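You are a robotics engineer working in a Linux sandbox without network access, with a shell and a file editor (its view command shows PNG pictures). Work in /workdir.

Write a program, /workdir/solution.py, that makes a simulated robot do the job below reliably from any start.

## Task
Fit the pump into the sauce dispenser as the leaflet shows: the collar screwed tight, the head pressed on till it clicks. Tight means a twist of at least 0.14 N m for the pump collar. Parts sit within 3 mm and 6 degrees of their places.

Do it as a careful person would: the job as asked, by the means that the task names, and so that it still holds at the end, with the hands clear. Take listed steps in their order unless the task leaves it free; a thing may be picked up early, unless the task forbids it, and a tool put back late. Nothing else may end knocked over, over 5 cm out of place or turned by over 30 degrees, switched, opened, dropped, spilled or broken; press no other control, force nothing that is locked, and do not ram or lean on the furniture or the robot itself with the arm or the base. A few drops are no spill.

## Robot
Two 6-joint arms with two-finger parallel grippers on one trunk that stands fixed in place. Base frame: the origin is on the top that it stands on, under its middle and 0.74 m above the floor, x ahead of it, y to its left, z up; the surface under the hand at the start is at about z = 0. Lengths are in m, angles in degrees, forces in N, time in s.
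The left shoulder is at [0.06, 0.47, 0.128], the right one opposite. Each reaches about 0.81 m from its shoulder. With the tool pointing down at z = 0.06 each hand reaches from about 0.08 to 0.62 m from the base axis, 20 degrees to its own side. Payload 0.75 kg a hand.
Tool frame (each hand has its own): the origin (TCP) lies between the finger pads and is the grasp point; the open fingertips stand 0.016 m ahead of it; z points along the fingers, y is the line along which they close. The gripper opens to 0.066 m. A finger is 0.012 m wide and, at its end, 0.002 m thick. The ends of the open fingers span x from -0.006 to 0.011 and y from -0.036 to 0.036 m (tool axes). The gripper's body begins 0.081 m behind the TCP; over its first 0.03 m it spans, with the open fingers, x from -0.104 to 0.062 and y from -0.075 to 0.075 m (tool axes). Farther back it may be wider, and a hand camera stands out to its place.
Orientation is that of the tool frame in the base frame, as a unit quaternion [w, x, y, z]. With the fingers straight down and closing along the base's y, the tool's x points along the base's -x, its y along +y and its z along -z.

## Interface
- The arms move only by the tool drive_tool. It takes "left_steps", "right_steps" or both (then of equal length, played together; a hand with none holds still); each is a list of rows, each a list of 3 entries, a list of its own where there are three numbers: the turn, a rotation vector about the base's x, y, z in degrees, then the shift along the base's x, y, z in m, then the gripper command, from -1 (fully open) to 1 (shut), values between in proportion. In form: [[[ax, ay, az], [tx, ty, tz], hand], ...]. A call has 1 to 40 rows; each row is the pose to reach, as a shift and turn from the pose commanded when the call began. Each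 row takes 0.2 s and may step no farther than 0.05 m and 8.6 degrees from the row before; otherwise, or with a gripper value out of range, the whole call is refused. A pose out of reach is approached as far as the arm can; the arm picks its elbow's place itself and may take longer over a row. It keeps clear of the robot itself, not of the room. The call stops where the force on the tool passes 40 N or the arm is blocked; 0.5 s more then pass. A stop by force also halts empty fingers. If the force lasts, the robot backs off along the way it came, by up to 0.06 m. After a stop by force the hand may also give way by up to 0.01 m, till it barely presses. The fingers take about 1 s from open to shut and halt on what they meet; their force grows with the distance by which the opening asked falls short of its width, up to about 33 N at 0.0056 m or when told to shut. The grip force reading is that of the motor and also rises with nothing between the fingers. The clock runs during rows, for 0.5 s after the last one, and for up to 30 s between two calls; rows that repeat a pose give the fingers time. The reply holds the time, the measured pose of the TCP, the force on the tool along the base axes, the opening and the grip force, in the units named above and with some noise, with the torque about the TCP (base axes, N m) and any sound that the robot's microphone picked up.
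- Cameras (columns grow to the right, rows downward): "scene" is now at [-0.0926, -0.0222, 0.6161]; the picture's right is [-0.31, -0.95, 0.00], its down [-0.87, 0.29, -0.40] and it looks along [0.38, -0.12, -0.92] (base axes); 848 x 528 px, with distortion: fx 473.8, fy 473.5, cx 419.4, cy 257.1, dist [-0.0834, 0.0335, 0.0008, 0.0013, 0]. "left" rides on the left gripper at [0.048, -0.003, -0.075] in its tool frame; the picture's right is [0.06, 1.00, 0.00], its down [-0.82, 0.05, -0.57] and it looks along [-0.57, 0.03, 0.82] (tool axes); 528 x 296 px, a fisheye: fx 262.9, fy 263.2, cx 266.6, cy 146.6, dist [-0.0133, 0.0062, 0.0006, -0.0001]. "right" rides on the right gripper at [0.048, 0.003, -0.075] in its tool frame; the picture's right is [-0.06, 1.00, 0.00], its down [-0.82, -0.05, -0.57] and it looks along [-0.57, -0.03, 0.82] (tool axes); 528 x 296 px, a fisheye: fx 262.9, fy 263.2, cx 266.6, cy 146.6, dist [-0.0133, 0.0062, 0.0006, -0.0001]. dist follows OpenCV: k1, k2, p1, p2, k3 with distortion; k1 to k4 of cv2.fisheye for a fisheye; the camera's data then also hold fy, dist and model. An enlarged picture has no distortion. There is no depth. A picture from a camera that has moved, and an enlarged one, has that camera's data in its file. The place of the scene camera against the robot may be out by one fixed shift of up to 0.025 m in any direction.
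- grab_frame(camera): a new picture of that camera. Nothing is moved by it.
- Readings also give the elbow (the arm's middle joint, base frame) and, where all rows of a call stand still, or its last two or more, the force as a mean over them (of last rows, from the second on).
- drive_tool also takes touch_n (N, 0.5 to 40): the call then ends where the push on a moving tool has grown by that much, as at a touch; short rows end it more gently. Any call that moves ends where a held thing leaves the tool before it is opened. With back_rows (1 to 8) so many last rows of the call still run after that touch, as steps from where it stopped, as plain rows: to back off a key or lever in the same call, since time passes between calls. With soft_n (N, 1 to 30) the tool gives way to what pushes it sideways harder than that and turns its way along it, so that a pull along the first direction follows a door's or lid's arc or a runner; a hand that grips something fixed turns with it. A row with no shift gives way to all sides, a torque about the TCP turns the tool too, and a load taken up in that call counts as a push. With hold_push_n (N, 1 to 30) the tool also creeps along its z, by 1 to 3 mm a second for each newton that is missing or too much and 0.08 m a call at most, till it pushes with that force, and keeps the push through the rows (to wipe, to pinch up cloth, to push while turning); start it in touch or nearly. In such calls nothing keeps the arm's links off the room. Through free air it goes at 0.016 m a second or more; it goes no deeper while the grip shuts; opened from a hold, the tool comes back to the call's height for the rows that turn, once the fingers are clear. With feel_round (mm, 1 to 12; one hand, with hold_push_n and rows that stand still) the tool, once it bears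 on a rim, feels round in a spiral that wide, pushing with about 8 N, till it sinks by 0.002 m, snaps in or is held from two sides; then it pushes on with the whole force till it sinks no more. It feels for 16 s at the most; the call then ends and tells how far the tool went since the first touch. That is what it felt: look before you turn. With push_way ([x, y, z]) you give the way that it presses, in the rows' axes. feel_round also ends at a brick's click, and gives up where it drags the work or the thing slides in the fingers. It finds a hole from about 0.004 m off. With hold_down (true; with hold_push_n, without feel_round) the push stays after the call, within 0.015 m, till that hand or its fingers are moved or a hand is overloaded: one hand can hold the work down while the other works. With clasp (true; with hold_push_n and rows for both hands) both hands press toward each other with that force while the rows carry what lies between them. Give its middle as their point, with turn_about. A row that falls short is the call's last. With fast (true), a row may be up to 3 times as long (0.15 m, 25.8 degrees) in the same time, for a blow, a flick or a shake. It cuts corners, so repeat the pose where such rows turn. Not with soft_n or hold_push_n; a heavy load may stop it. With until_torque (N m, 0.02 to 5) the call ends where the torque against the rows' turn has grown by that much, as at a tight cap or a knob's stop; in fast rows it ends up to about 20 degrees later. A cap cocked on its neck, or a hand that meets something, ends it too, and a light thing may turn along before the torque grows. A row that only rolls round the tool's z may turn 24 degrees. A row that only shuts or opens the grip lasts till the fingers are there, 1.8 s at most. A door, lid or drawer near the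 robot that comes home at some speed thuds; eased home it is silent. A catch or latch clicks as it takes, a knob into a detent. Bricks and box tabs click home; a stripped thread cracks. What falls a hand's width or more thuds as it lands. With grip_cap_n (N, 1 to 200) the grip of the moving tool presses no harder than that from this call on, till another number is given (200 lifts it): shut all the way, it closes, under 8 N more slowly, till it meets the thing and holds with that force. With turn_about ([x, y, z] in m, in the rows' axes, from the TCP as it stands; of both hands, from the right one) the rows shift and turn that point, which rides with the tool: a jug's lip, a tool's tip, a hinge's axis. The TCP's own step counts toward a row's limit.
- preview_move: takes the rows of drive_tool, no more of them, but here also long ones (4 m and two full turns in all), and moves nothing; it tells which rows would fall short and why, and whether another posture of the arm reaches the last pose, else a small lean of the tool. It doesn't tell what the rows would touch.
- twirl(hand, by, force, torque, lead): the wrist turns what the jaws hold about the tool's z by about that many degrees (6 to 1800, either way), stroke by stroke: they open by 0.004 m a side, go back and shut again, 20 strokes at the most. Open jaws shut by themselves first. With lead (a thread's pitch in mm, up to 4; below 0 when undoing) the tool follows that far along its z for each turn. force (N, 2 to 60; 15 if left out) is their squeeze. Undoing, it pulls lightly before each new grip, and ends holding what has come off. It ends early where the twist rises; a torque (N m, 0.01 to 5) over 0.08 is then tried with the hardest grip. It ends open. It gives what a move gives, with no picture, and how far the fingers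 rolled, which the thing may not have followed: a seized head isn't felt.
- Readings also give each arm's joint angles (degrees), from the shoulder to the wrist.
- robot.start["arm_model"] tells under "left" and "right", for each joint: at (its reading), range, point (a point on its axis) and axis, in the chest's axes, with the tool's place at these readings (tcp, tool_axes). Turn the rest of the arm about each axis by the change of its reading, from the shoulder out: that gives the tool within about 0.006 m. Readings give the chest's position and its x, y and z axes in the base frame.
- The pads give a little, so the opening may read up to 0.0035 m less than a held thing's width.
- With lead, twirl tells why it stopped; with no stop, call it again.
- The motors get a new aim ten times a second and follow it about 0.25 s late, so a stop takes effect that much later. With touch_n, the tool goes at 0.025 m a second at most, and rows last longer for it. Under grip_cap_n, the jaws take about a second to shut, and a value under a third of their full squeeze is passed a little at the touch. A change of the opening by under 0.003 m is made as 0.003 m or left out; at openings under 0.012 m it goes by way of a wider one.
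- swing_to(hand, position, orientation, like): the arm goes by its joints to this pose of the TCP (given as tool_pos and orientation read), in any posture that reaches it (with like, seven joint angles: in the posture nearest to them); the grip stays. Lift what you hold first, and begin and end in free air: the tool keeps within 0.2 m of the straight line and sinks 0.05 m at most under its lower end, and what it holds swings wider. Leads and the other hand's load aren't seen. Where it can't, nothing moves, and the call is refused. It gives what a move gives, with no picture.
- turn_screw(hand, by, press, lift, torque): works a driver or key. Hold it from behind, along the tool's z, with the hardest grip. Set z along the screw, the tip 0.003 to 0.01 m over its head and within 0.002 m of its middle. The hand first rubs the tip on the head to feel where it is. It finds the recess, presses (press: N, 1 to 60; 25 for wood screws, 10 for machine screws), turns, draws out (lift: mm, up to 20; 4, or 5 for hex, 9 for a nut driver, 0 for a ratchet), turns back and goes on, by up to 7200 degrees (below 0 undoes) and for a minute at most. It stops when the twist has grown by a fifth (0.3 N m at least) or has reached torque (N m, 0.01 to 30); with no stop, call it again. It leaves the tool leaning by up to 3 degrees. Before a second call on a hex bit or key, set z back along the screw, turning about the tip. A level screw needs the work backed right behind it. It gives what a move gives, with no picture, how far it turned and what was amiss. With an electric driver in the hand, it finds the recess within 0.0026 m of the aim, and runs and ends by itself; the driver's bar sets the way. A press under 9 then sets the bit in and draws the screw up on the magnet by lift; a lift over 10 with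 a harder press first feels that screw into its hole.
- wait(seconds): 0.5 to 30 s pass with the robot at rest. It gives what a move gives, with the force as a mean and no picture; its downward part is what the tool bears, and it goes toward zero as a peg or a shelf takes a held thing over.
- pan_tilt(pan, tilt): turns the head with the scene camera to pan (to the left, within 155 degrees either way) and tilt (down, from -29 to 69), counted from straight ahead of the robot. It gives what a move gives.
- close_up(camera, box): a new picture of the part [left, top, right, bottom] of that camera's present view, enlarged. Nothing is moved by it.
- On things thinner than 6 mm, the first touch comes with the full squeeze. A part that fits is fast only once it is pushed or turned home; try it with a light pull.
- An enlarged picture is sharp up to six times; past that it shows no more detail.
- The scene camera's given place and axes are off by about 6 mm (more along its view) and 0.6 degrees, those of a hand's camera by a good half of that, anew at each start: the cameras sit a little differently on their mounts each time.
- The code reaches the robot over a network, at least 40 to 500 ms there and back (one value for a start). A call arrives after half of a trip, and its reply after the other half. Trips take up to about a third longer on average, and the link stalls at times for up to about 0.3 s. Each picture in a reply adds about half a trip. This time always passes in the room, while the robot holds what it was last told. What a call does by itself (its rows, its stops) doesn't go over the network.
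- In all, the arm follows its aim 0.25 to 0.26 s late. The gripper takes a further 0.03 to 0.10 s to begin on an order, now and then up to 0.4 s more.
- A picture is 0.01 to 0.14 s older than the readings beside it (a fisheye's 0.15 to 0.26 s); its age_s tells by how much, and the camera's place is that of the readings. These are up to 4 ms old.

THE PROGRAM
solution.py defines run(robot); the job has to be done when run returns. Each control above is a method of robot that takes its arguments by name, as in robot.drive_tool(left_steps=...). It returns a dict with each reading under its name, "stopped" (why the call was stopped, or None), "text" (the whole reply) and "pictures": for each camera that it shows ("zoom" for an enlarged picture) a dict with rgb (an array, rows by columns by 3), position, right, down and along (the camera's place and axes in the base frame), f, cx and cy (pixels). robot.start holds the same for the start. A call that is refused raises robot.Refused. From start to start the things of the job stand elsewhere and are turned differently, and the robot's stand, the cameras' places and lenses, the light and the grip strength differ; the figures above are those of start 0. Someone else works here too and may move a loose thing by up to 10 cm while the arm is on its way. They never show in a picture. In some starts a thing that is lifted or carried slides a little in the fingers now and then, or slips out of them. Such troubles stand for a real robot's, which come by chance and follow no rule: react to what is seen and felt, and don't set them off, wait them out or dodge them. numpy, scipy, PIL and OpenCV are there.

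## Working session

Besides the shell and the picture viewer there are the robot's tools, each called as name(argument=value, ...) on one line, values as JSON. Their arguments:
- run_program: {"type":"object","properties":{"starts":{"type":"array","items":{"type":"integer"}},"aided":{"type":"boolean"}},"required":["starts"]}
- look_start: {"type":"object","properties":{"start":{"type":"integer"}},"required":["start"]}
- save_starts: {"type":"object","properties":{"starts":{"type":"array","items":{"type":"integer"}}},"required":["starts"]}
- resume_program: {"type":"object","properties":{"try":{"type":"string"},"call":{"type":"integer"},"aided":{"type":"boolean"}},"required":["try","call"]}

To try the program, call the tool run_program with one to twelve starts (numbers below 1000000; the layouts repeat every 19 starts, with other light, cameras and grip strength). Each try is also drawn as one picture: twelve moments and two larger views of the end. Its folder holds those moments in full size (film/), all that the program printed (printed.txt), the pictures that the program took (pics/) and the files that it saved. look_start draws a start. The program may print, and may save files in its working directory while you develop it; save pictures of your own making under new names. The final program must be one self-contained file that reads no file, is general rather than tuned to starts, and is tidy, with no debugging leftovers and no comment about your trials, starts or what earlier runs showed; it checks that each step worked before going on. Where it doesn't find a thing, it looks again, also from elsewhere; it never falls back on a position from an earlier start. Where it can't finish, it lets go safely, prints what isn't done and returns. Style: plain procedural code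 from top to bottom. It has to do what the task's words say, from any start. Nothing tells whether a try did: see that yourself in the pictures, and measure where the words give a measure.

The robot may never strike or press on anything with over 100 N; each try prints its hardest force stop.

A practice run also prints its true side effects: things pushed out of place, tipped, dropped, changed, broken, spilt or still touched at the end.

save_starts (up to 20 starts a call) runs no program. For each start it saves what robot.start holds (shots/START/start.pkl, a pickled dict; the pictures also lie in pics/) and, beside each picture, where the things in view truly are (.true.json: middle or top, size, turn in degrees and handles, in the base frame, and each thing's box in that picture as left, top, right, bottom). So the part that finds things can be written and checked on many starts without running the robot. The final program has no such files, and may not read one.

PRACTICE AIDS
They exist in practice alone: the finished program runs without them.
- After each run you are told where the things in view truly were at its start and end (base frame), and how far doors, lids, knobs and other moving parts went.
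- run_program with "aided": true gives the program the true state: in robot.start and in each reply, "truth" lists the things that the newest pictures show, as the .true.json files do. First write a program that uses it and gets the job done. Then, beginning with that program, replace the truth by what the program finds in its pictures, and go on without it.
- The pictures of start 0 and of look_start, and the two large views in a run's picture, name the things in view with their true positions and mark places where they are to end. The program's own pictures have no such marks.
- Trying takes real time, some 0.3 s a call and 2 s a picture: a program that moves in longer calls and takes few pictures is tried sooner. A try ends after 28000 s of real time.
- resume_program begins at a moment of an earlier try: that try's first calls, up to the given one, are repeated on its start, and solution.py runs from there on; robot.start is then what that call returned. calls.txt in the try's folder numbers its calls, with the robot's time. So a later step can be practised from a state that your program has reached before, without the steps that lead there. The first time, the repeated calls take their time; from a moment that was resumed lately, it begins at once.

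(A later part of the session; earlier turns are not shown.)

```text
    return {hand + "_steps": [[rotvec(rotation).tolist(), list(map(float, shift)), now["grip"][hand]]
                               ~~~~~~^^^^^^^^^^
  File "solution.py", line 50, in rotvec
    return Rotation.from_matrix(rotation).as_rotvec(degrees=True)
           ~~~~~~~~~~~~~~~~~~~~^^^^^^^^^^
  File "scipy/spatial/transform/_rotation.pyx", line 1143, in scipy.spatial.transform._rotation.Rotation.from_matrix
ValueError: Non-positive determinant (left-handed or null coordinate frame) in rotation matrix 0: [[ 3.6226e+193  2.7479e+193 -1.3964e+192]
 [ 2.7479e+193  2.0844e+193 -1.0593e+192]
 [-1.3964e+192 -1.0593e+192  5.3830e+190]].

start 27: the program crashed; ended at 87 s after 68 calls; force stops 0; side effects: none; picture: runs/030_start27/film.png
truly, at the start (base frame, m): sauce dispenser middle [0.355, 0.019, 0.06], turned 6.0 degrees; pump barrel middle [0.378, 0.216, 0.056], turned 52.0 degrees; pump spring middle [0.189, 0.153, 0.046], turned -80.0 degrees; pump plunger middle [0.199, 0.094, 0.055], turned -80.0 degrees; pump collar middle [0.236, -0.172, 0.019], turned -11.0 degrees; pump head middle [0.512, -0.186, 0.012], turned 76.0 degrees; pump parts block middle [0.189, 0.153, 0.018], turned -80.0 degrees; pump leaflet middle [0.556, 0.187, 0.133], turned -95.0 degrees
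truly, at the end (base frame, m): sauce dispenser middle [0.355, 0.019, 0.06], turned 6.0 degrees; pump barrel middle [0.355, 0.019, 0.084], turned 43.0 degrees; pump spring middle [0.189, 0.153, 0.046], turned -80.0 degrees; pump plunger middle [0.199, 0.094, 0.055], turned -80.0 degrees; pump collar middle [0.236, -0.172, 0.019], turned -11.0 degrees; pump head middle [0.512, -0.186, 0.012], turned 76.0 degrees
Traceback (most recent call last):
  File "solution.py", line 1573, in run
    try: _run(Spy(robot))
         ~~~~^^^^^^^^^^^^
  File "solution.py", line 1492, in run
    while steps and attempt(*steps[0][1:]):
                    ~~~~~~~^^^^^^^^^^^^^^^
  File "solution.py", line 1543, in g
    r=f(*a,**k)
  File "solution.py", line 1474, in attempt
    step(*arguments)
    ~~~~^^^^^^^^^^^^
  File "solution.py", line 1543, in g
    r=f(*a,**k)
  File "solution.py", line 1292, in fit_part
    survey()
    ~~~~~~^^
  File "solution.py", line 1543, in g
    r=f(*a,**k)
  File "solution.py", line 850, in survey
    park(hand)
    ~~~~^^^^^^
  File "solution.py", line 734, in park
    return norm(tool_pose(hand)[:3, 3] - T[:3, 3]) < 0.03 or travel(hand, T)
                                                             ~~~~~~^^^^^^^^^
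  File "solution.py", line 1568, in travel
    r=_travel(h,T)
  File "solution.py", line 719, in travel
    drive(hand, [arm_at(hand, q)[1] for q in path])
    ~~~~~^^^^^^^^^^^^^^^^^^^^^^^^^^^^^^^^^^^^^^^^^^
  File "solution.py", line 608, in drive
    if not send(hand, [(sag @ T[:3, :3] @ now["aim"][hand].T, T[:3, 3] - orders[i][:3, 3])
           ~~~~^^^^^^^^^^^^^^^^^^^^^^^^^^^^^^^^^^^^^^^^^^^^^^^^^^^^^^^^^^^^^^^^^^^^^^^^^^^
  File "solution.py", line 591, in send
    done = take_readings(now["robot"].drive_tool(**rows_for(hand, steps), **options))
                                                   ~~~~~~~~^^^^^^^^^^^^^
  File "solution.py", line 576, in rows_for
    return {hand + "_steps": [[rotvec(rotation).tolist(), list(map(float, shift)), now["grip"][hand]]
                               ~~~~~~^^^^^^^^^^
  File "solution.py", line 50, in rotvec
    return Rotation.from_matrix(rotation).as_rotvec(degrees=True)
           ~~~~~~~~~~~~~~~~~~~~^^^^^^^^^^
  File "scipy/spatial/transform/_rotation.pyx", line 1143, in scipy.spatial.transform._rotation.Rotation.from_matrix
ValueError: Non-positive determinant (left-handed or null coordinate frame) in rotation matrix 0: [[ 7.2284e+45 -8.5298e+45 -4.1336e+46]
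 [-8.5298e+45  1.0066e+46  4.8778e+46]
 [-4.1336e+46  4.8778e+46  2.3638e+47]].

start 28: the program crashed; ended at 93 s after 80 calls; force stops 0; side effects: none; picture: runs/030_start28/film.png
truly, at the start (base frame, m): sauce dispenser middle [0.158, -0.059, 0.06], turned -82.0 degrees; pump barrel middle [0.183, 0.064, 0.056], turned 100.0 degrees; pump spring middle [0.228, 0.219, 0.046], turned -96.0 degrees; pump plunger middle [0.222, 0.159, 0.055], turned -96.0 degrees; pump collar middle [0.306, 0.008, 0.019], turned -15.0 degrees; pump head middle [0.242, -0.189, 0.012], turned 92.0 degrees; pump leaflet middle [0.479, 0.212, 0.133], turned -84.0 degrees; pump parts block middle [0.228, 0.219, 0.018], turned -96.0 degrees
truly, at the end (base frame, m): sauce dispenser middle [0.158, -0.059, 0.06], turned -82.0 degrees; pump barrel middle [0.159, -0.059, 0.084], turned 94.0 degrees; pump spring middle [0.228, 0.219, 0.046], turned -96.0 degrees; pump plunger middle [0.222, 0.159, 0.055], turned -96.0 degrees; pump collar middle [0.306, 0.008, 0.019], turned -15.0 degrees; pump head middle [0.242, -0.189, 0.012], turned 92.0 degrees; pump parts block middle [0.228, 0.219, 0.018], turned -96.0 degrees; pump leaflet middle [0.479, 0.212, 0.133], turned -84.0 degrees
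4, in <module>
  File "solution.py", line 1573, in run
    try: _run(Spy(robot))
         ~~~~^^^^^^^^^^^^
  File "solution.py", line 1492, in run
    while steps and attempt(*steps[0][1:]):
                    ~~~~~~~^^^^^^^^^^^^^^^
  File "solution.py", line 1543, in g
    r=f(*a,**k)
  File "solution.py", line 1474, in attempt
    step(*arguments)
    ~~~~^^^^^^^^^^^^
  File "solution.py", line 1543, in g
    r=f(*a,**k)
  File "solution.py", line 1295, in fit_part
    set_in(name)
    ~~~~~~^^^^^^
  File "solution.py", line 1543, in g
    r=f(*a,**k)
  File "solution.py", line 1242, in set_in
    take(name)
    ~~~~^^^^^^
  File "solution.py", line 1543, in g
    r=f(*a,**k)
  File "solution.py", line 1186, in take
    seen = close_in(name, hand, grasp, things[name])
  File "solution.py", line 1543, in g
    r=f(*a,**k)
  File "solution.py", line 1165, in close_in
    need(settle(hand, seen @ grasp, 0.8, 1.0), "the hand has met something")
         ~~~~~~^^^^^^^^^^^^^^^^^^^^^^^^^^^^^^
  File "solution.py", line 638, in settle
    moved = drive(hand, [frame(at[:3, 3] + (0.8 * shift).clip(-0.004, 0.004),
                               turn((0.7 * twist).clip(-2, 2)) @ at[:3, :3])])
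  File "solution.py", line 608, in drive
    if not send(hand, [(sag @ T[:3, :3] @ now["aim"][hand].T, T[:3, 3] - orders[i][:3, 3])
           ~~~~^^^^^^^^^^^^^^^^^^^^^^^^^^^^^^^^^^^^^^^^^^^^^^^^^^^^^^^^^^^^^^^^^^^^^^^^^^^
                       for T in orders[i + 1:i + 41]], **options):
                       ^^^^^^^^^^^^^^^^^^^^^^^^^^^^^^^^^^^^^^^^^^
  File "solution.py", line 591, in send
    done = take_readings(now["robot"].drive_tool(**rows_for(hand, steps), **options))
                                                   ~~~~~~~~^^^^^^^^^^^^^
  File "solution.py", line 576, in rows_for
    return {hand + "_steps": [[rotvec(rotation).tolist(), list(map(float, shift)), now["grip"][hand]]
                               ~~~~~~^^^^^^^^^^
  File "solution.py", line 50, in rotvec
    return Rotation.from_matrix(rotation).as_rotvec(degrees=True)
           ~~~~~~~~~~~~~~~~~~~~^^^^^^^^^^
  File "scipy/spatial/transform/_rotation.pyx", line 1143, in scipy.spatial.transform._rotation.Rotation.from_matrix
ValueError: Non-positive determinant (left-handed or null coordinate frame) in rotation matrix 0: [[ 1.0851e+188  1.6489e+188 -1.3165e+187]
 [ 1.6489e+188  2.5056e+188 -2.0005e+187]
 [-1.3165e+187 -2.0005e+187  1.5972e+186]].

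start 29: the program crashed; ended at 92 s after 80 calls; force stops 0; side effects: none; picture: runs/030_start29/film.png
truly, at the start (base frame, m): sauce dispenser middle [0.227, -0.015, 0.06], turned 89.0 degrees; pump barrel middle [0.099, 0.305, 0.056], turned -109.0 degrees; pump spring middle [0.145, 0.204, 0.046], turned -73.0 degrees; pump plunger middle [0.163, 0.146, 0.055], turned -73.0 degrees; pump collar middle [0.433, -0.099, 0.019], turned 45.0 degrees; pump head middle [0.152, -0.208, 0.012], turned -10.0 degrees; pump leaflet middle [0.395, 0.337, 0.133], turned -99.0 degrees; pump parts block middle [0.145, 0.204, 0.018], turned -73.0 degrees
truly, at the end (base frame, m): sauce dispenser middle [0.227, -0.015, 0.06], turned 89.0 degrees; pump barrel middle [0.227, -0.015, 0.084], turned -111.0 degrees; pump spring middle [0.145, 0.204, 0.046], turned -73.0 degrees; pump plunger middle [0.163, 0.146, 0.055], turned -73.0 degrees; pump collar middle [0.433, -0.099, 0.019], turned 45.0 degrees; pump head middle [0.152, -0.208, 0.012], turned -10.0 degrees; pump parts block middle [0.145, 0.204, 0.018], turned -73.0 degrees; pump leaflet middle [0.395, 0.337, 0.133], turned -99.0 degrees
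unpy.run_path("solution.py")["run"](Robot())
  File "solution.py", line 1573, in run
    try: _run(Spy(robot))
         ~~~~^^^^^^^^^^^^
  File "solution.py", line 1492, in run
    while steps and attempt(*steps[0][1:]):
                    ~~~~~~~^^^^^^^^^^^^^^^
  File "solution.py", line 1543, in g
    r=f(*a,**k)
  File "solution.py", line 1474, in attempt
    step(*arguments)
    ~~~~^^^^^^^^^^^^
  File "solution.py", line 1543, in g
    r=f(*a,**k)
  File "solution.py", line 1295, in fit_part
    set_in(name)
    ~~~~~~^^^^^^
  File "solution.py", line 1543, in g
    r=f(*a,**k)
  File "solution.py", line 1242, in set_in
    take(name)
    ~~~~^^^^^^
  File "solution.py", line 1543, in g
    r=f(*a,**k)
  File "solution.py", line 1186, in take
    seen = close_in(name, hand, grasp, things[name])
  File "solution.py", line 1543, in g
    r=f(*a,**k)
  File "solution.py", line 1162, in close_in
    need(settle(hand, seen @ grasp @ rise(-0.028), 1.5, 3), "the hand has met something")
         ~~~~~~^^^^^^^^^^^^^^^^^^^^^^^^^^^^^^^^^^^^^^^^^^^
  File "solution.py", line 638, in settle
    moved = drive(hand, [frame(at[:3, 3] + (0.8 * shift).clip(-0.004, 0.004),
                               turn((0.7 * twist).clip(-2, 2)) @ at[:3, :3])])
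  File "solution.py", line 608, in drive
    if not send(hand, [(sag @ T[:3, :3] @ now["aim"][hand].T, T[:3, 3] - orders[i][:3, 3])
           ~~~~^^^^^^^^^^^^^^^^^^^^^^^^^^^^^^^^^^^^^^^^^^^^^^^^^^^^^^^^^^^^^^^^^^^^^^^^^^^
                       for T in orders[i + 1:i + 41]], **options):
                       ^^^^^^^^^^^^^^^^^^^^^^^^^^^^^^^^^^^^^^^^^^
  File "solution.py", line 591, in send
    done = take_readings(now["robot"].drive_tool(**rows_for(hand, steps), **options))
                                                   ~~~~~~~~^^^^^^^^^^^^^
  File "solution.py", line 576, in rows_for
    return {hand + "_steps": [[rotvec(rotation).tolist(), list(map(float, shift)), now["grip"][hand]]
                               ~~~~~~^^^^^^^^^^
  File "solution.py", line 50, in rotvec
    return Rotation.from_matrix(rotation).as_rotvec(degrees=True)
           ~~~~~~~~~~~~~~~~~~~~^^^^^^^^^^
  File "scipy/spatial/transform/_rotation.pyx", line 1143, in scipy.spatial.transform._rotation.Rotation.from_matrix
ValueError: Non-positive determinant (left-handed or null coordinate frame) in rotation matrix 0: [[ 7.3798e+190 -8.3982e+190  1.5240e+190]
 [-8.3983e+190  9.5572e+190 -1.7344e+190]
 [ 1.5241e+190 -1.7344e+190  3.1474e+189]].

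start 30: the program crashed; ended at 89 s after 79 calls; force stops 0; side effects: none; picture: runs/030_start30/film.png
truly, at the start (base frame, m): sauce dispenser middle [0.235, 0.014, 0.06], turned -85.0 degrees; pump barrel middle [0.068, 0.157, 0.056], turned -156.0 degrees; pump spring middle [0.277, 0.223, 0.046], turned -101.0 degrees; pump plunger middle [0.265, 0.165, 0.055], turned -101.0 degrees; pump collar middle [0.377, -0.057, 0.019], turned -116.0 degrees; pump head middle [0.245, -0.233, 0.012], turned 102.0 degrees; pump parts block middle [0.277, 0.223, 0.018], turned -101.0 degrees; pump leaflet middle [0.468, 0.319, 0.133], turned -96.0 degrees
truly, at the end (base frame, m): sauce dispenser middle [0.235, 0.014, 0.06], turned -85.0 degrees; pump barrel middle [0.234, 0.014, 0.084], turned -138.0 degrees; pump spring middle [0.277, 0.223, 0.046], turned -101.0 degrees; pump plunger middle [0.265, 0.165, 0.055], turned -101.0 degrees; pump collar middle [0.377, -0.057, 0.019], turned -116.0 degrees; pump head middle [0.245, -0.233, 0.012], turned 102.0 degrees; pump parts block middle [0.277, 0.223, 0.018], turned -101.0 degrees; pump leaflet middle [0.468, 0.319, 0.133], turned -96.0 degrees
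le>
  File "solution.py", line 1573, in run
    try: _run(Spy(robot))
         ~~~~^^^^^^^^^^^^
  File "solution.py", line 1492, in run
    while steps and attempt(*steps[0][1:]):
                    ~~~~~~~^^^^^^^^^^^^^^^
  File "solution.py", line 1543, in g
    r=f(*a,**k)
  File "solution.py", line 1474, in attempt
    step(*arguments)
    ~~~~^^^^^^^^^^^^
  File "solution.py", line 1543, in g
    r=f(*a,**k)
  File "solution.py", line 1295, in fit_part
    set_in(name)
    ~~~~~~^^^^^^
  File "solution.py", line 1543, in g
    r=f(*a,**k)
  File "solution.py", line 1242, in set_in
    take(name)
    ~~~~^^^^^^
  File "solution.py", line 1543, in g
    r=f(*a,**k)
  File "solution.py", line 1186, in take
    seen = close_in(name, hand, grasp, things[name])
  File "solution.py", line 1543, in g
    r=f(*a,**k)
  File "solution.py", line 1159, in close_in
    need(travel(hand, pick_poses(T @ grasp)[0]), f"the hand can't get to the {name}")
         ~~~~~~^^^^^^^^^^^^^^^^^^^^^^^^^^^^^^^^
  File "solution.py", line 1568, in travel
    r=_travel(h,T)
  File "solution.py", line 719, in travel
    drive(hand, [arm_at(hand, q)[1] for q in path])
    ~~~~~^^^^^^^^^^^^^^^^^^^^^^^^^^^^^^^^^^^^^^^^^^
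  File "solution.py", line 608, in drive
    if not send(hand, [(sag @ T[:3, :3] @ now["aim"][hand].T, T[:3, 3] - orders[i][:3, 3])
           ~~~~^^^^^^^^^^^^^^^^^^^^^^^^^^^^^^^^^^^^^^^^^^^^^^^^^^^^^^^^^^^^^^^^^^^^^^^^^^^
                       for T in orders[i + 1:i + 41]], **options):
                       ^^^^^^^^^^^^^^^^^^^^^^^^^^^^^^^^^^^^^^^^^^
  File "solution.py", line 591, in send
    done = take_readings(now["robot"].drive_tool(**rows_for(hand, steps), **options))
                                                   ~~~~~~~~^^^^^^^^^^^^^
  File "solution.py", line 576, in rows_for
    return {hand + "_steps": [[rotvec(rotation).tolist(), list(map(float, shift)), now["grip"][hand]]
                               ~~~~~~^^^^^^^^^^
  File "solution.py", line 50, in rotvec
    return Rotation.from_matrix(rotation).as_rotvec(degrees=True)
           ~~~~~~~~~~~~~~~~~~~~^^^^^^^^^^
  File "scipy/spatial/transform/_rotation.pyx", line 1143, in scipy.spatial.transform._rotation.Rotation.from_matrix
ValueError: Non-positive determinant (left-handed or null coordinate frame) in rotation matrix 0: [[ 1.4864e+37 -9.6866e+36  2.8279e+36]
 [-9.6866e+36  6.3123e+36 -1.8428e+36]
 [ 2.8279e+36 -1.8428e+36  5.3799e+35]].

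start 31: the program crashed; ended at 174 s after 121 calls; force stops 0; side effects: none; picture: runs/030_start31/film.png
truly, at the start (base frame, m): sauce dispenser middle [0.157, -0.085, 0.06], turned 86.0 degrees; pump barrel middle [0.059, 0.182, 0.056], turned -16.0 degrees; pump spring middle [0.229, 0.122, 0.046], turned -69.0 degrees; pump plunger middle [0.25, 0.066, 0.055], turned -69.0 degrees; pump collar middle [0.077, -0.329, 0.019], turned -63.0 degrees; pump head middle [0.212, -0.21, 0.012], turned -82.0 degrees; pump leaflet middle [0.436, 0.181, 0.133], turned -91.0 degrees
truly, at the end (base frame, m): sauce dispenser middle [0.157, -0.085, 0.06], turned 86.0 degrees; pump barrel middle [0.157, -0.085, 0.084], turned -3.0 degrees; pump spring middle [0.158, -0.085, 0.096], turned -134.0 degrees; pump plunger middle [0.251, 0.066, 0.055], turned -69.0 degrees; pump collar middle [0.077, -0.329, 0.019], turned -63.0 degrees; pump head middle [0.212, -0.21, 0.012], turned -82.0 degrees; pump parts block middle [0.229, 0.122, 0.018], turned -69.0 degrees; pump leaflet middle [0.436, 0.181, 0.133], turned -91.0 degrees
Traceback (most recent call last):
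  File "solution.py", line 1573, in run
    try: _run(Spy(robot))
         ~~~~^^^^^^^^^^^^
  File "solution.py", line 1492, in run
    while steps and attempt(*steps[0][1:]):
                    ~~~~~~~^^^^^^^^^^^^^^^
  File "solution.py", line 1543, in g
    r=f(*a,**k)
  File "solution.py", line 1474, in attempt
    step(*arguments)
    ~~~~^^^^^^^^^^^^
  File "solution.py", line 1543, in g
    r=f(*a,**k)
  File "solution.py", line 1296, in fit_part
    leave(name)
    ~~~~~^^^^^^
  File "solution.py", line 1281, in leave
    let_go(held["hand"], name)
    ~~~~~~^^^^^^^^^^^^^^^^^^^^
  File "solution.py", line 1543, in g
    r=f(*a,**k)
  File "solution.py", line 1197, in let_go
    glide(hand, tool_pose(hand) @ rise(-0.05), 0.012)
    ~~~~~^^^^^^^^^^^^^^^^^^^^^^^^^^^^^^^^^^^^^^^^^^^^
  File "solution.py", line 627, in glide
    return drive(hand, line(tool_pose(hand), T, step), **options)
  File "solution.py", line 608, in drive
    if not send(hand, [(sag @ T[:3, :3] @ now["aim"][hand].T, T[:3, 3] - orders[i][:3, 3])
           ~~~~^^^^^^^^^^^^^^^^^^^^^^^^^^^^^^^^^^^^^^^^^^^^^^^^^^^^^^^^^^^^^^^^^^^^^^^^^^^
  File "solution.py", line 591, in send
    done = take_readings(now["robot"].drive_tool(**rows_for(hand, steps), **options))
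                                                   ~~~~~~~~^^^^^^^^^^^^^
  File "solution.py", line 576, in rows_for
    return {hand + "_steps": [[rotvec(rotation).tolist(), list(map(float, shift)), now["grip"][hand]]
                               ~~~~~~^^^^^^^^^^
  File "solution.py", line 50, in rotvec
    return Rotation.from_matrix(rotation).as_rotvec(degrees=True)
           ~~~~~~~~~~~~~~~~~~~~^^^^^^^^^^
  File "scipy/spatial/transform/_rotation.pyx", line 1143, in scipy.spatial.transform._rotation.Rotation.from_matrix
ValueError: Non-positive determinant (left-handed or null coordinate frame) in rotation matrix 0: [[1.1221e+63 1.1875e+63 4.3475e+62]
 [1.1940e+63 1.4976e+63 5.3206e+62]
 [4.3667e+62 5.3158e+62 1.8980e+62]].

start 32: the program crashed; ended at 197 s after 146 calls; force stops 0; side effects: sp plunger is still touched; picture: runs/030_start32/film.png
truly, at the start (base frame, m): sauce dispenser middle [0.396, -0.06, 0.06], turned -170.0 degrees; pump barrel middle [0.223, -0.021, 0.056], turned -135.0 degrees; pump spring middle [0.347, 0.192, 0.046], turned -68.0 degrees; pump plunger middle [0.369, 0.136, 0.055], turned -68.0 degrees; pump collar middle [0.533, -0.12, 0.019], turned 170.0 degrees; pump head middle [0.245, -0.405, 0.012], turned -56.0 degrees; pump parts block middle [0.347, 0.192, 0.018], turned -68.0 degrees; pump leaflet middle [0.577, 0.265, 0.133], turned -91.0 degrees
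truly, at the end (base frame, m): sauce dispenser middle [0.396, -0.06, 0.06], turned -170.0 degrees; pump barrel middle [0.396, -0.059, 0.084], turned -153.0 degrees; pump spring middle [0.396, -0.06, 0.096], turned -120.0 degrees; pump plunger middle [0.396, -0.059, 0.181], turned -94.0 degrees; pump collar middle [0.533, -0.12, 0.019], turned 170.0 degrees; pump head middle [0.245, -0.405, 0.012], turned -56.0 degrees; pump parts block middle [0.346, 0.193, 0.018], turned -68.0 degrees; pump leaflet middle [0.577, 0.265, 0.133], turned -91.0 degrees
solution.py", line 1573, in run
    try: _run(Spy(robot))
         ~~~~^^^^^^^^^^^^
  File "solution.py", line 1492, in run
    while steps and attempt(*steps[0][1:]):
                    ~~~~~~~^^^^^^^^^^^^^^^
  File "solution.py", line 1543, in g
    r=f(*a,**k)
  File "solution.py", line 1474, in attempt
    step(*arguments)
    ~~~~^^^^^^^^^^^^
  File "solution.py", line 1543, in g
    r=f(*a,**k)
  File "solution.py", line 1295, in fit_part
    set_in(name)
    ~~~~~~^^^^^^
  File "solution.py", line 1543, in g
    r=f(*a,**k)
  File "solution.py", line 1252, in set_in
    need(settle(hand, on_dispenser(way["clear"], yaw) @ inv(held["pose"]), 2, 3), "the part has met something")
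         ~~~~~~^^^^^^^^^^^^^^^^^^^^^^^^^^^^^^^^^^^^^^^^^^^^^^^^^^^^^^^^^^^^^^^^^
  File "solution.py", line 638, in settle
    moved = drive(hand, [frame(at[:3, 3] + (0.8 * shift).clip(-0.004, 0.004),
                               turn((0.7 * twist).clip(-2, 2)) @ at[:3, :3])])
  File "solution.py", line 608, in drive
    if not send(hand, [(sag @ T[:3, :3] @ now["aim"][hand].T, T[:3, 3] - orders[i][:3, 3])
           ~~~~^^^^^^^^^^^^^^^^^^^^^^^^^^^^^^^^^^^^^^^^^^^^^^^^^^^^^^^^^^^^^^^^^^^^^^^^^^^
                       for T in orders[i + 1:i + 41]], **options):
                       ^^^^^^^^^^^^^^^^^^^^^^^^^^^^^^^^^^^^^^^^^^
  File "solution.py", line 591, in send
    done = take_readings(now["robot"].drive_tool(**rows_for(hand, steps), **options))
                                                   ~~~~~~~~^^^^^^^^^^^^^
  File "solution.py", line 576, in rows_for
    return {hand + "_steps": [[rotvec(rotation).tolist(), list(map(float, shift)), now["grip"][hand]]
                               ~~~~~~^^^^^^^^^^
  File "solution.py", line 50, in rotvec
    return Rotation.from_matrix(rotation).as_rotvec(degrees=True)
           ~~~~~~~~~~~~~~~~~~~~^^^^^^^^^^
  File "scipy/spatial/transform/_rotation.pyx", line 1159, in scipy.spatial.transform._rotation.Rotation.from_matrix
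    u, s, vh = gufunc(a, signature=signature)
               ~~~~~~^^^^^^^^^^^^^^^^^^^^^^^^
    raise LinAlgError("SVD did not converge")
numpy.linalg.LinAlgError: SVD did not converge

start 33: the program crashed; ended at 178 s after 118 calls; force stops 0; side effects: none; picture: runs/030_start33/film.png
truly, at the start (base frame, m): sauce dispenser middle [0.354, -0.116, 0.06], turned 165.0 degrees; pump barrel middle [0.179, 0.088, 0.056], turned 138.0 degrees; pump spring middle [0.424, 0.136, 0.046], turned -70.0 degrees; pump plunger middle [0.445, 0.079, 0.055], turned -70.0 degrees; pump collar middle [0.16, -0.19, 0.019], turned 34.0 degrees; pump head middle [0.459, -0.338, 0.012], turned 154.0 degrees; pump parts block middle [0.424, 0.136, 0.018], turned -70.0 degrees; pump leaflet middle [0.661, 0.126, 0.133], turned -90.0 degrees
truly, at the end (base frame, m): sauce dispenser middle [0.354, -0.116, 0.06], turned 165.0 degrees; pump barrel middle [0.354, -0.116, 0.084], turned 113.0 degrees; pump spring middle [0.354, -0.117, 0.096], turned -43.0 degrees; pump plunger middle [0.445, 0.079, 0.055], turned -70.0 degrees; pump collar middle [0.16, -0.19, 0.019], turned 34.0 degrees; pump head middle [0.459, -0.338, 0.012], turned 154.0 degrees; pump parts block middle [0.424, 0.136, 0.018], turned -70.0 degrees; pump leaflet middle [0.661, 0.126, 0.133], turned -90.0 degrees
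Traceback (most recent call last):
  File "solution.py", line 1573, in run
    try: _run(Spy(robot))
         ~~~~^^^^^^^^^^^^
  File "solution.py", line 1492, in run
    while steps and attempt(*steps[0][1:]):
                    ~~~~~~~^^^^^^^^^^^^^^^
  File "solution.py", line 1543, in g
    r=f(*a,**k)
  File "solution.py", line 1474, in attempt
    step(*arguments)
    ~~~~^^^^^^^^^^^^
  File "solution.py", line 1543, in g
    r=f(*a,**k)
  File "solution.py", line 1296, in fit_part
    leave(name)
    ~~~~~^^^^^^
  File "solution.py", line 1281, in leave
    let_go(held["hand"], name)
    ~~~~~~^^^^^^^^^^^^^^^^^^^^
  File "solution.py", line 1543, in g
    r=f(*a,**k)
  File "solution.py", line 1197, in let_go
    glide(hand, tool_pose(hand) @ rise(-0.05), 0.012)
    ~~~~~^^^^^^^^^^^^^^^^^^^^^^^^^^^^^^^^^^^^^^^^^^^^
  File "solution.py", line 627, in glide
    return drive(hand, line(tool_pose(hand), T, step), **options)
  File "solution.py", line 608, in drive
    if not send(hand, [(sag @ T[:3, :3] @ now["aim"][hand].T, T[:3, 3] - orders[i][:3, 3])
           ~~~~^^^^^^^^^^^^^^^^^^^^^^^^^^^^^^^^^^^^^^^^^^^^^^^^^^^^^^^^^^^^^^^^^^^^^^^^^^^
  File "solution.py", line 591, in send
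    done = take_readings(now["robot"].drive_tool(**rows_for(hand, steps), **options))
                                                   ~~~~~~~~^^^^^^^^^^^^^
  File "solution.py", line 576, in rows_for
    return {hand + "_steps": [[rotvec(rotation).tolist(), list(map(float, shift)), now["grip"][hand]]
                               ~~~~~~^^^^^^^^^^
  File "solution.py", line 50, in rotvec
    return Rotation.from_matrix(rotation).as_rotvec(degrees=True)
           ~~~~~~~~~~~~~~~~~~~~^^^^^^^^^^
  File "scipy/spatial/transform/_rotation.pyx", line 1143, in scipy.spatial.transform._rotation.Rotation.from_matrix
ValueError: Non-positive determinant (left-handed or null coordinate frame) in rotation matrix 0: [[1.7228 0.5915 0.116 ]
 [0.5915 0.203  0.0398]
 [0.116  0.0398 0.0078]].

start 34: the program crashed; ended at 102 s after 78 calls; force stops 0; side effects: none; picture: runs/030_start34/film.png
truly, at the start (base frame, m): sauce dispenser middle [0.237, -0.032, 0.06], turned -92.0 degrees; pump barrel middle [0.214, 0.145, 0.056], turned -131.0 degrees; pump spring middle [0.304, 0.164, 0.046], turned -98.0 degrees; pump plunger middle [0.295, 0.105, 0.055], turned -98.0 degrees; pump collar middle [0.393, -0.116, 0.019], turned -155.0 degrees; pump head middle [0.382, -0.299, 0.012], turned -126.0 degrees; pump parts block middle [0.304, 0.164, 0.018], turned -98.0 degrees; pump leaflet middle [0.488, 0.195, 0.133], turned -93.0 degrees
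truly, at the end (base frame, m): sauce dispenser middle [0.237, -0.032, 0.06], turned -92.0 degrees; pump barrel middle [0.237, -0.031, 0.084], turned -149.0 degrees; pump spring middle [0.304, 0.164, 0.046], turned -98.0 degrees; pump plunger middle [0.295, 0.105, 0.055], turned -98.0 degrees; pump collar middle [0.393, -0.116, 0.019], turned -155.0 degrees; pump head middle [0.382, -0.299, 0.012], turned -126.0 degrees; pump parts block middle [0.304, 0.164, 0.018], turned -98.0 degrees; pump leaflet middle [0.488, 0.195, 0.133], turned -93.0 degrees
 in <module>
  File "solution.py", line 1573, in run
    try: _run(Spy(robot))
         ~~~~^^^^^^^^^^^^
  File "solution.py", line 1492, in run
    while steps and attempt(*steps[0][1:]):
                    ~~~~~~~^^^^^^^^^^^^^^^
  File "solution.py", line 1543, in g
    r=f(*a,**k)
  File "solution.py", line 1474, in attempt
    step(*arguments)
    ~~~~^^^^^^^^^^^^
  File "solution.py", line 1543, in g
    r=f(*a,**k)
  File "solution.py", line 1295, in fit_part
    set_in(name)
    ~~~~~~^^^^^^
  File "solution.py", line 1543, in g
    r=f(*a,**k)
  File "solution.py", line 1242, in set_in
    take(name)
    ~~~~^^^^^^
  File "solution.py", line 1543, in g
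    r=f(*a,**k)
  File "solution.py", line 1186, in take
    seen = close_in(name, hand, grasp, things[name])
  File "solution.py", line 1543, in g
    r=f(*a,**k)
  File "solution.py", line 1159, in close_in
    need(travel(hand, pick_poses(T @ grasp)[0]), f"the hand can't get to the {name}")
         ~~~~~~^^^^^^^^^^^^^^^^^^^^^^^^^^^^^^^^
  File "solution.py", line 1568, in travel
    r=_travel(h,T)
  File "solution.py", line 719, in travel
    drive(hand, [arm_at(hand, q)[1] for q in path])
    ~~~~~^^^^^^^^^^^^^^^^^^^^^^^^^^^^^^^^^^^^^^^^^^
  File "solution.py", line 608, in drive
    if not send(hand, [(sag @ T[:3, :3] @ now["aim"][hand].T, T[:3, 3] - orders[i][:3, 3])
           ~~~~^^^^^^^^^^^^^^^^^^^^^^^^^^^^^^^^^^^^^^^^^^^^^^^^^^^^^^^^^^^^^^^^^^^^^^^^^^^
                       for T in orders[i + 1:i + 41]], **options):
                       ^^^^^^^^^^^^^^^^^^^^^^^^^^^^^^^^^^^^^^^^^^
  File "solution.py", line 591, in send
    done = take_readings(now["robot"].drive_tool(**rows_for(hand, steps), **options))
                                                   ~~~~~~~~^^^^^^^^^^^^^
  File "solution.py", line 576, in rows_for
    return {hand + "_steps": [[rotvec(rotation).tolist(), list(map(float, shift)), now["grip"][hand]]
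                               ~~~~~~^^^^^^^^^^
  File "solution.py", line 50, in rotvec
    return Rotation.from_matrix(rotation).as_rotvec(degrees=True)
           ~~~~~~~~~~~~~~~~~~~~^^^^^^^^^^
  File "scipy/spatial/transform/_rotation.pyx", line 1143, in scipy.spatial.transform._rotation.Rotation.from_matrix
ValueError: Non-positive determinant (left-handed or null coordinate frame) in rotation matrix 0: [[4.3022e+68 3.6932e+69 2.5159e+70]
 [3.6932e+69 3.1703e+70 2.1597e+71]
 [2.5159e+70 2.1597e+71 1.4712e+72]].
```

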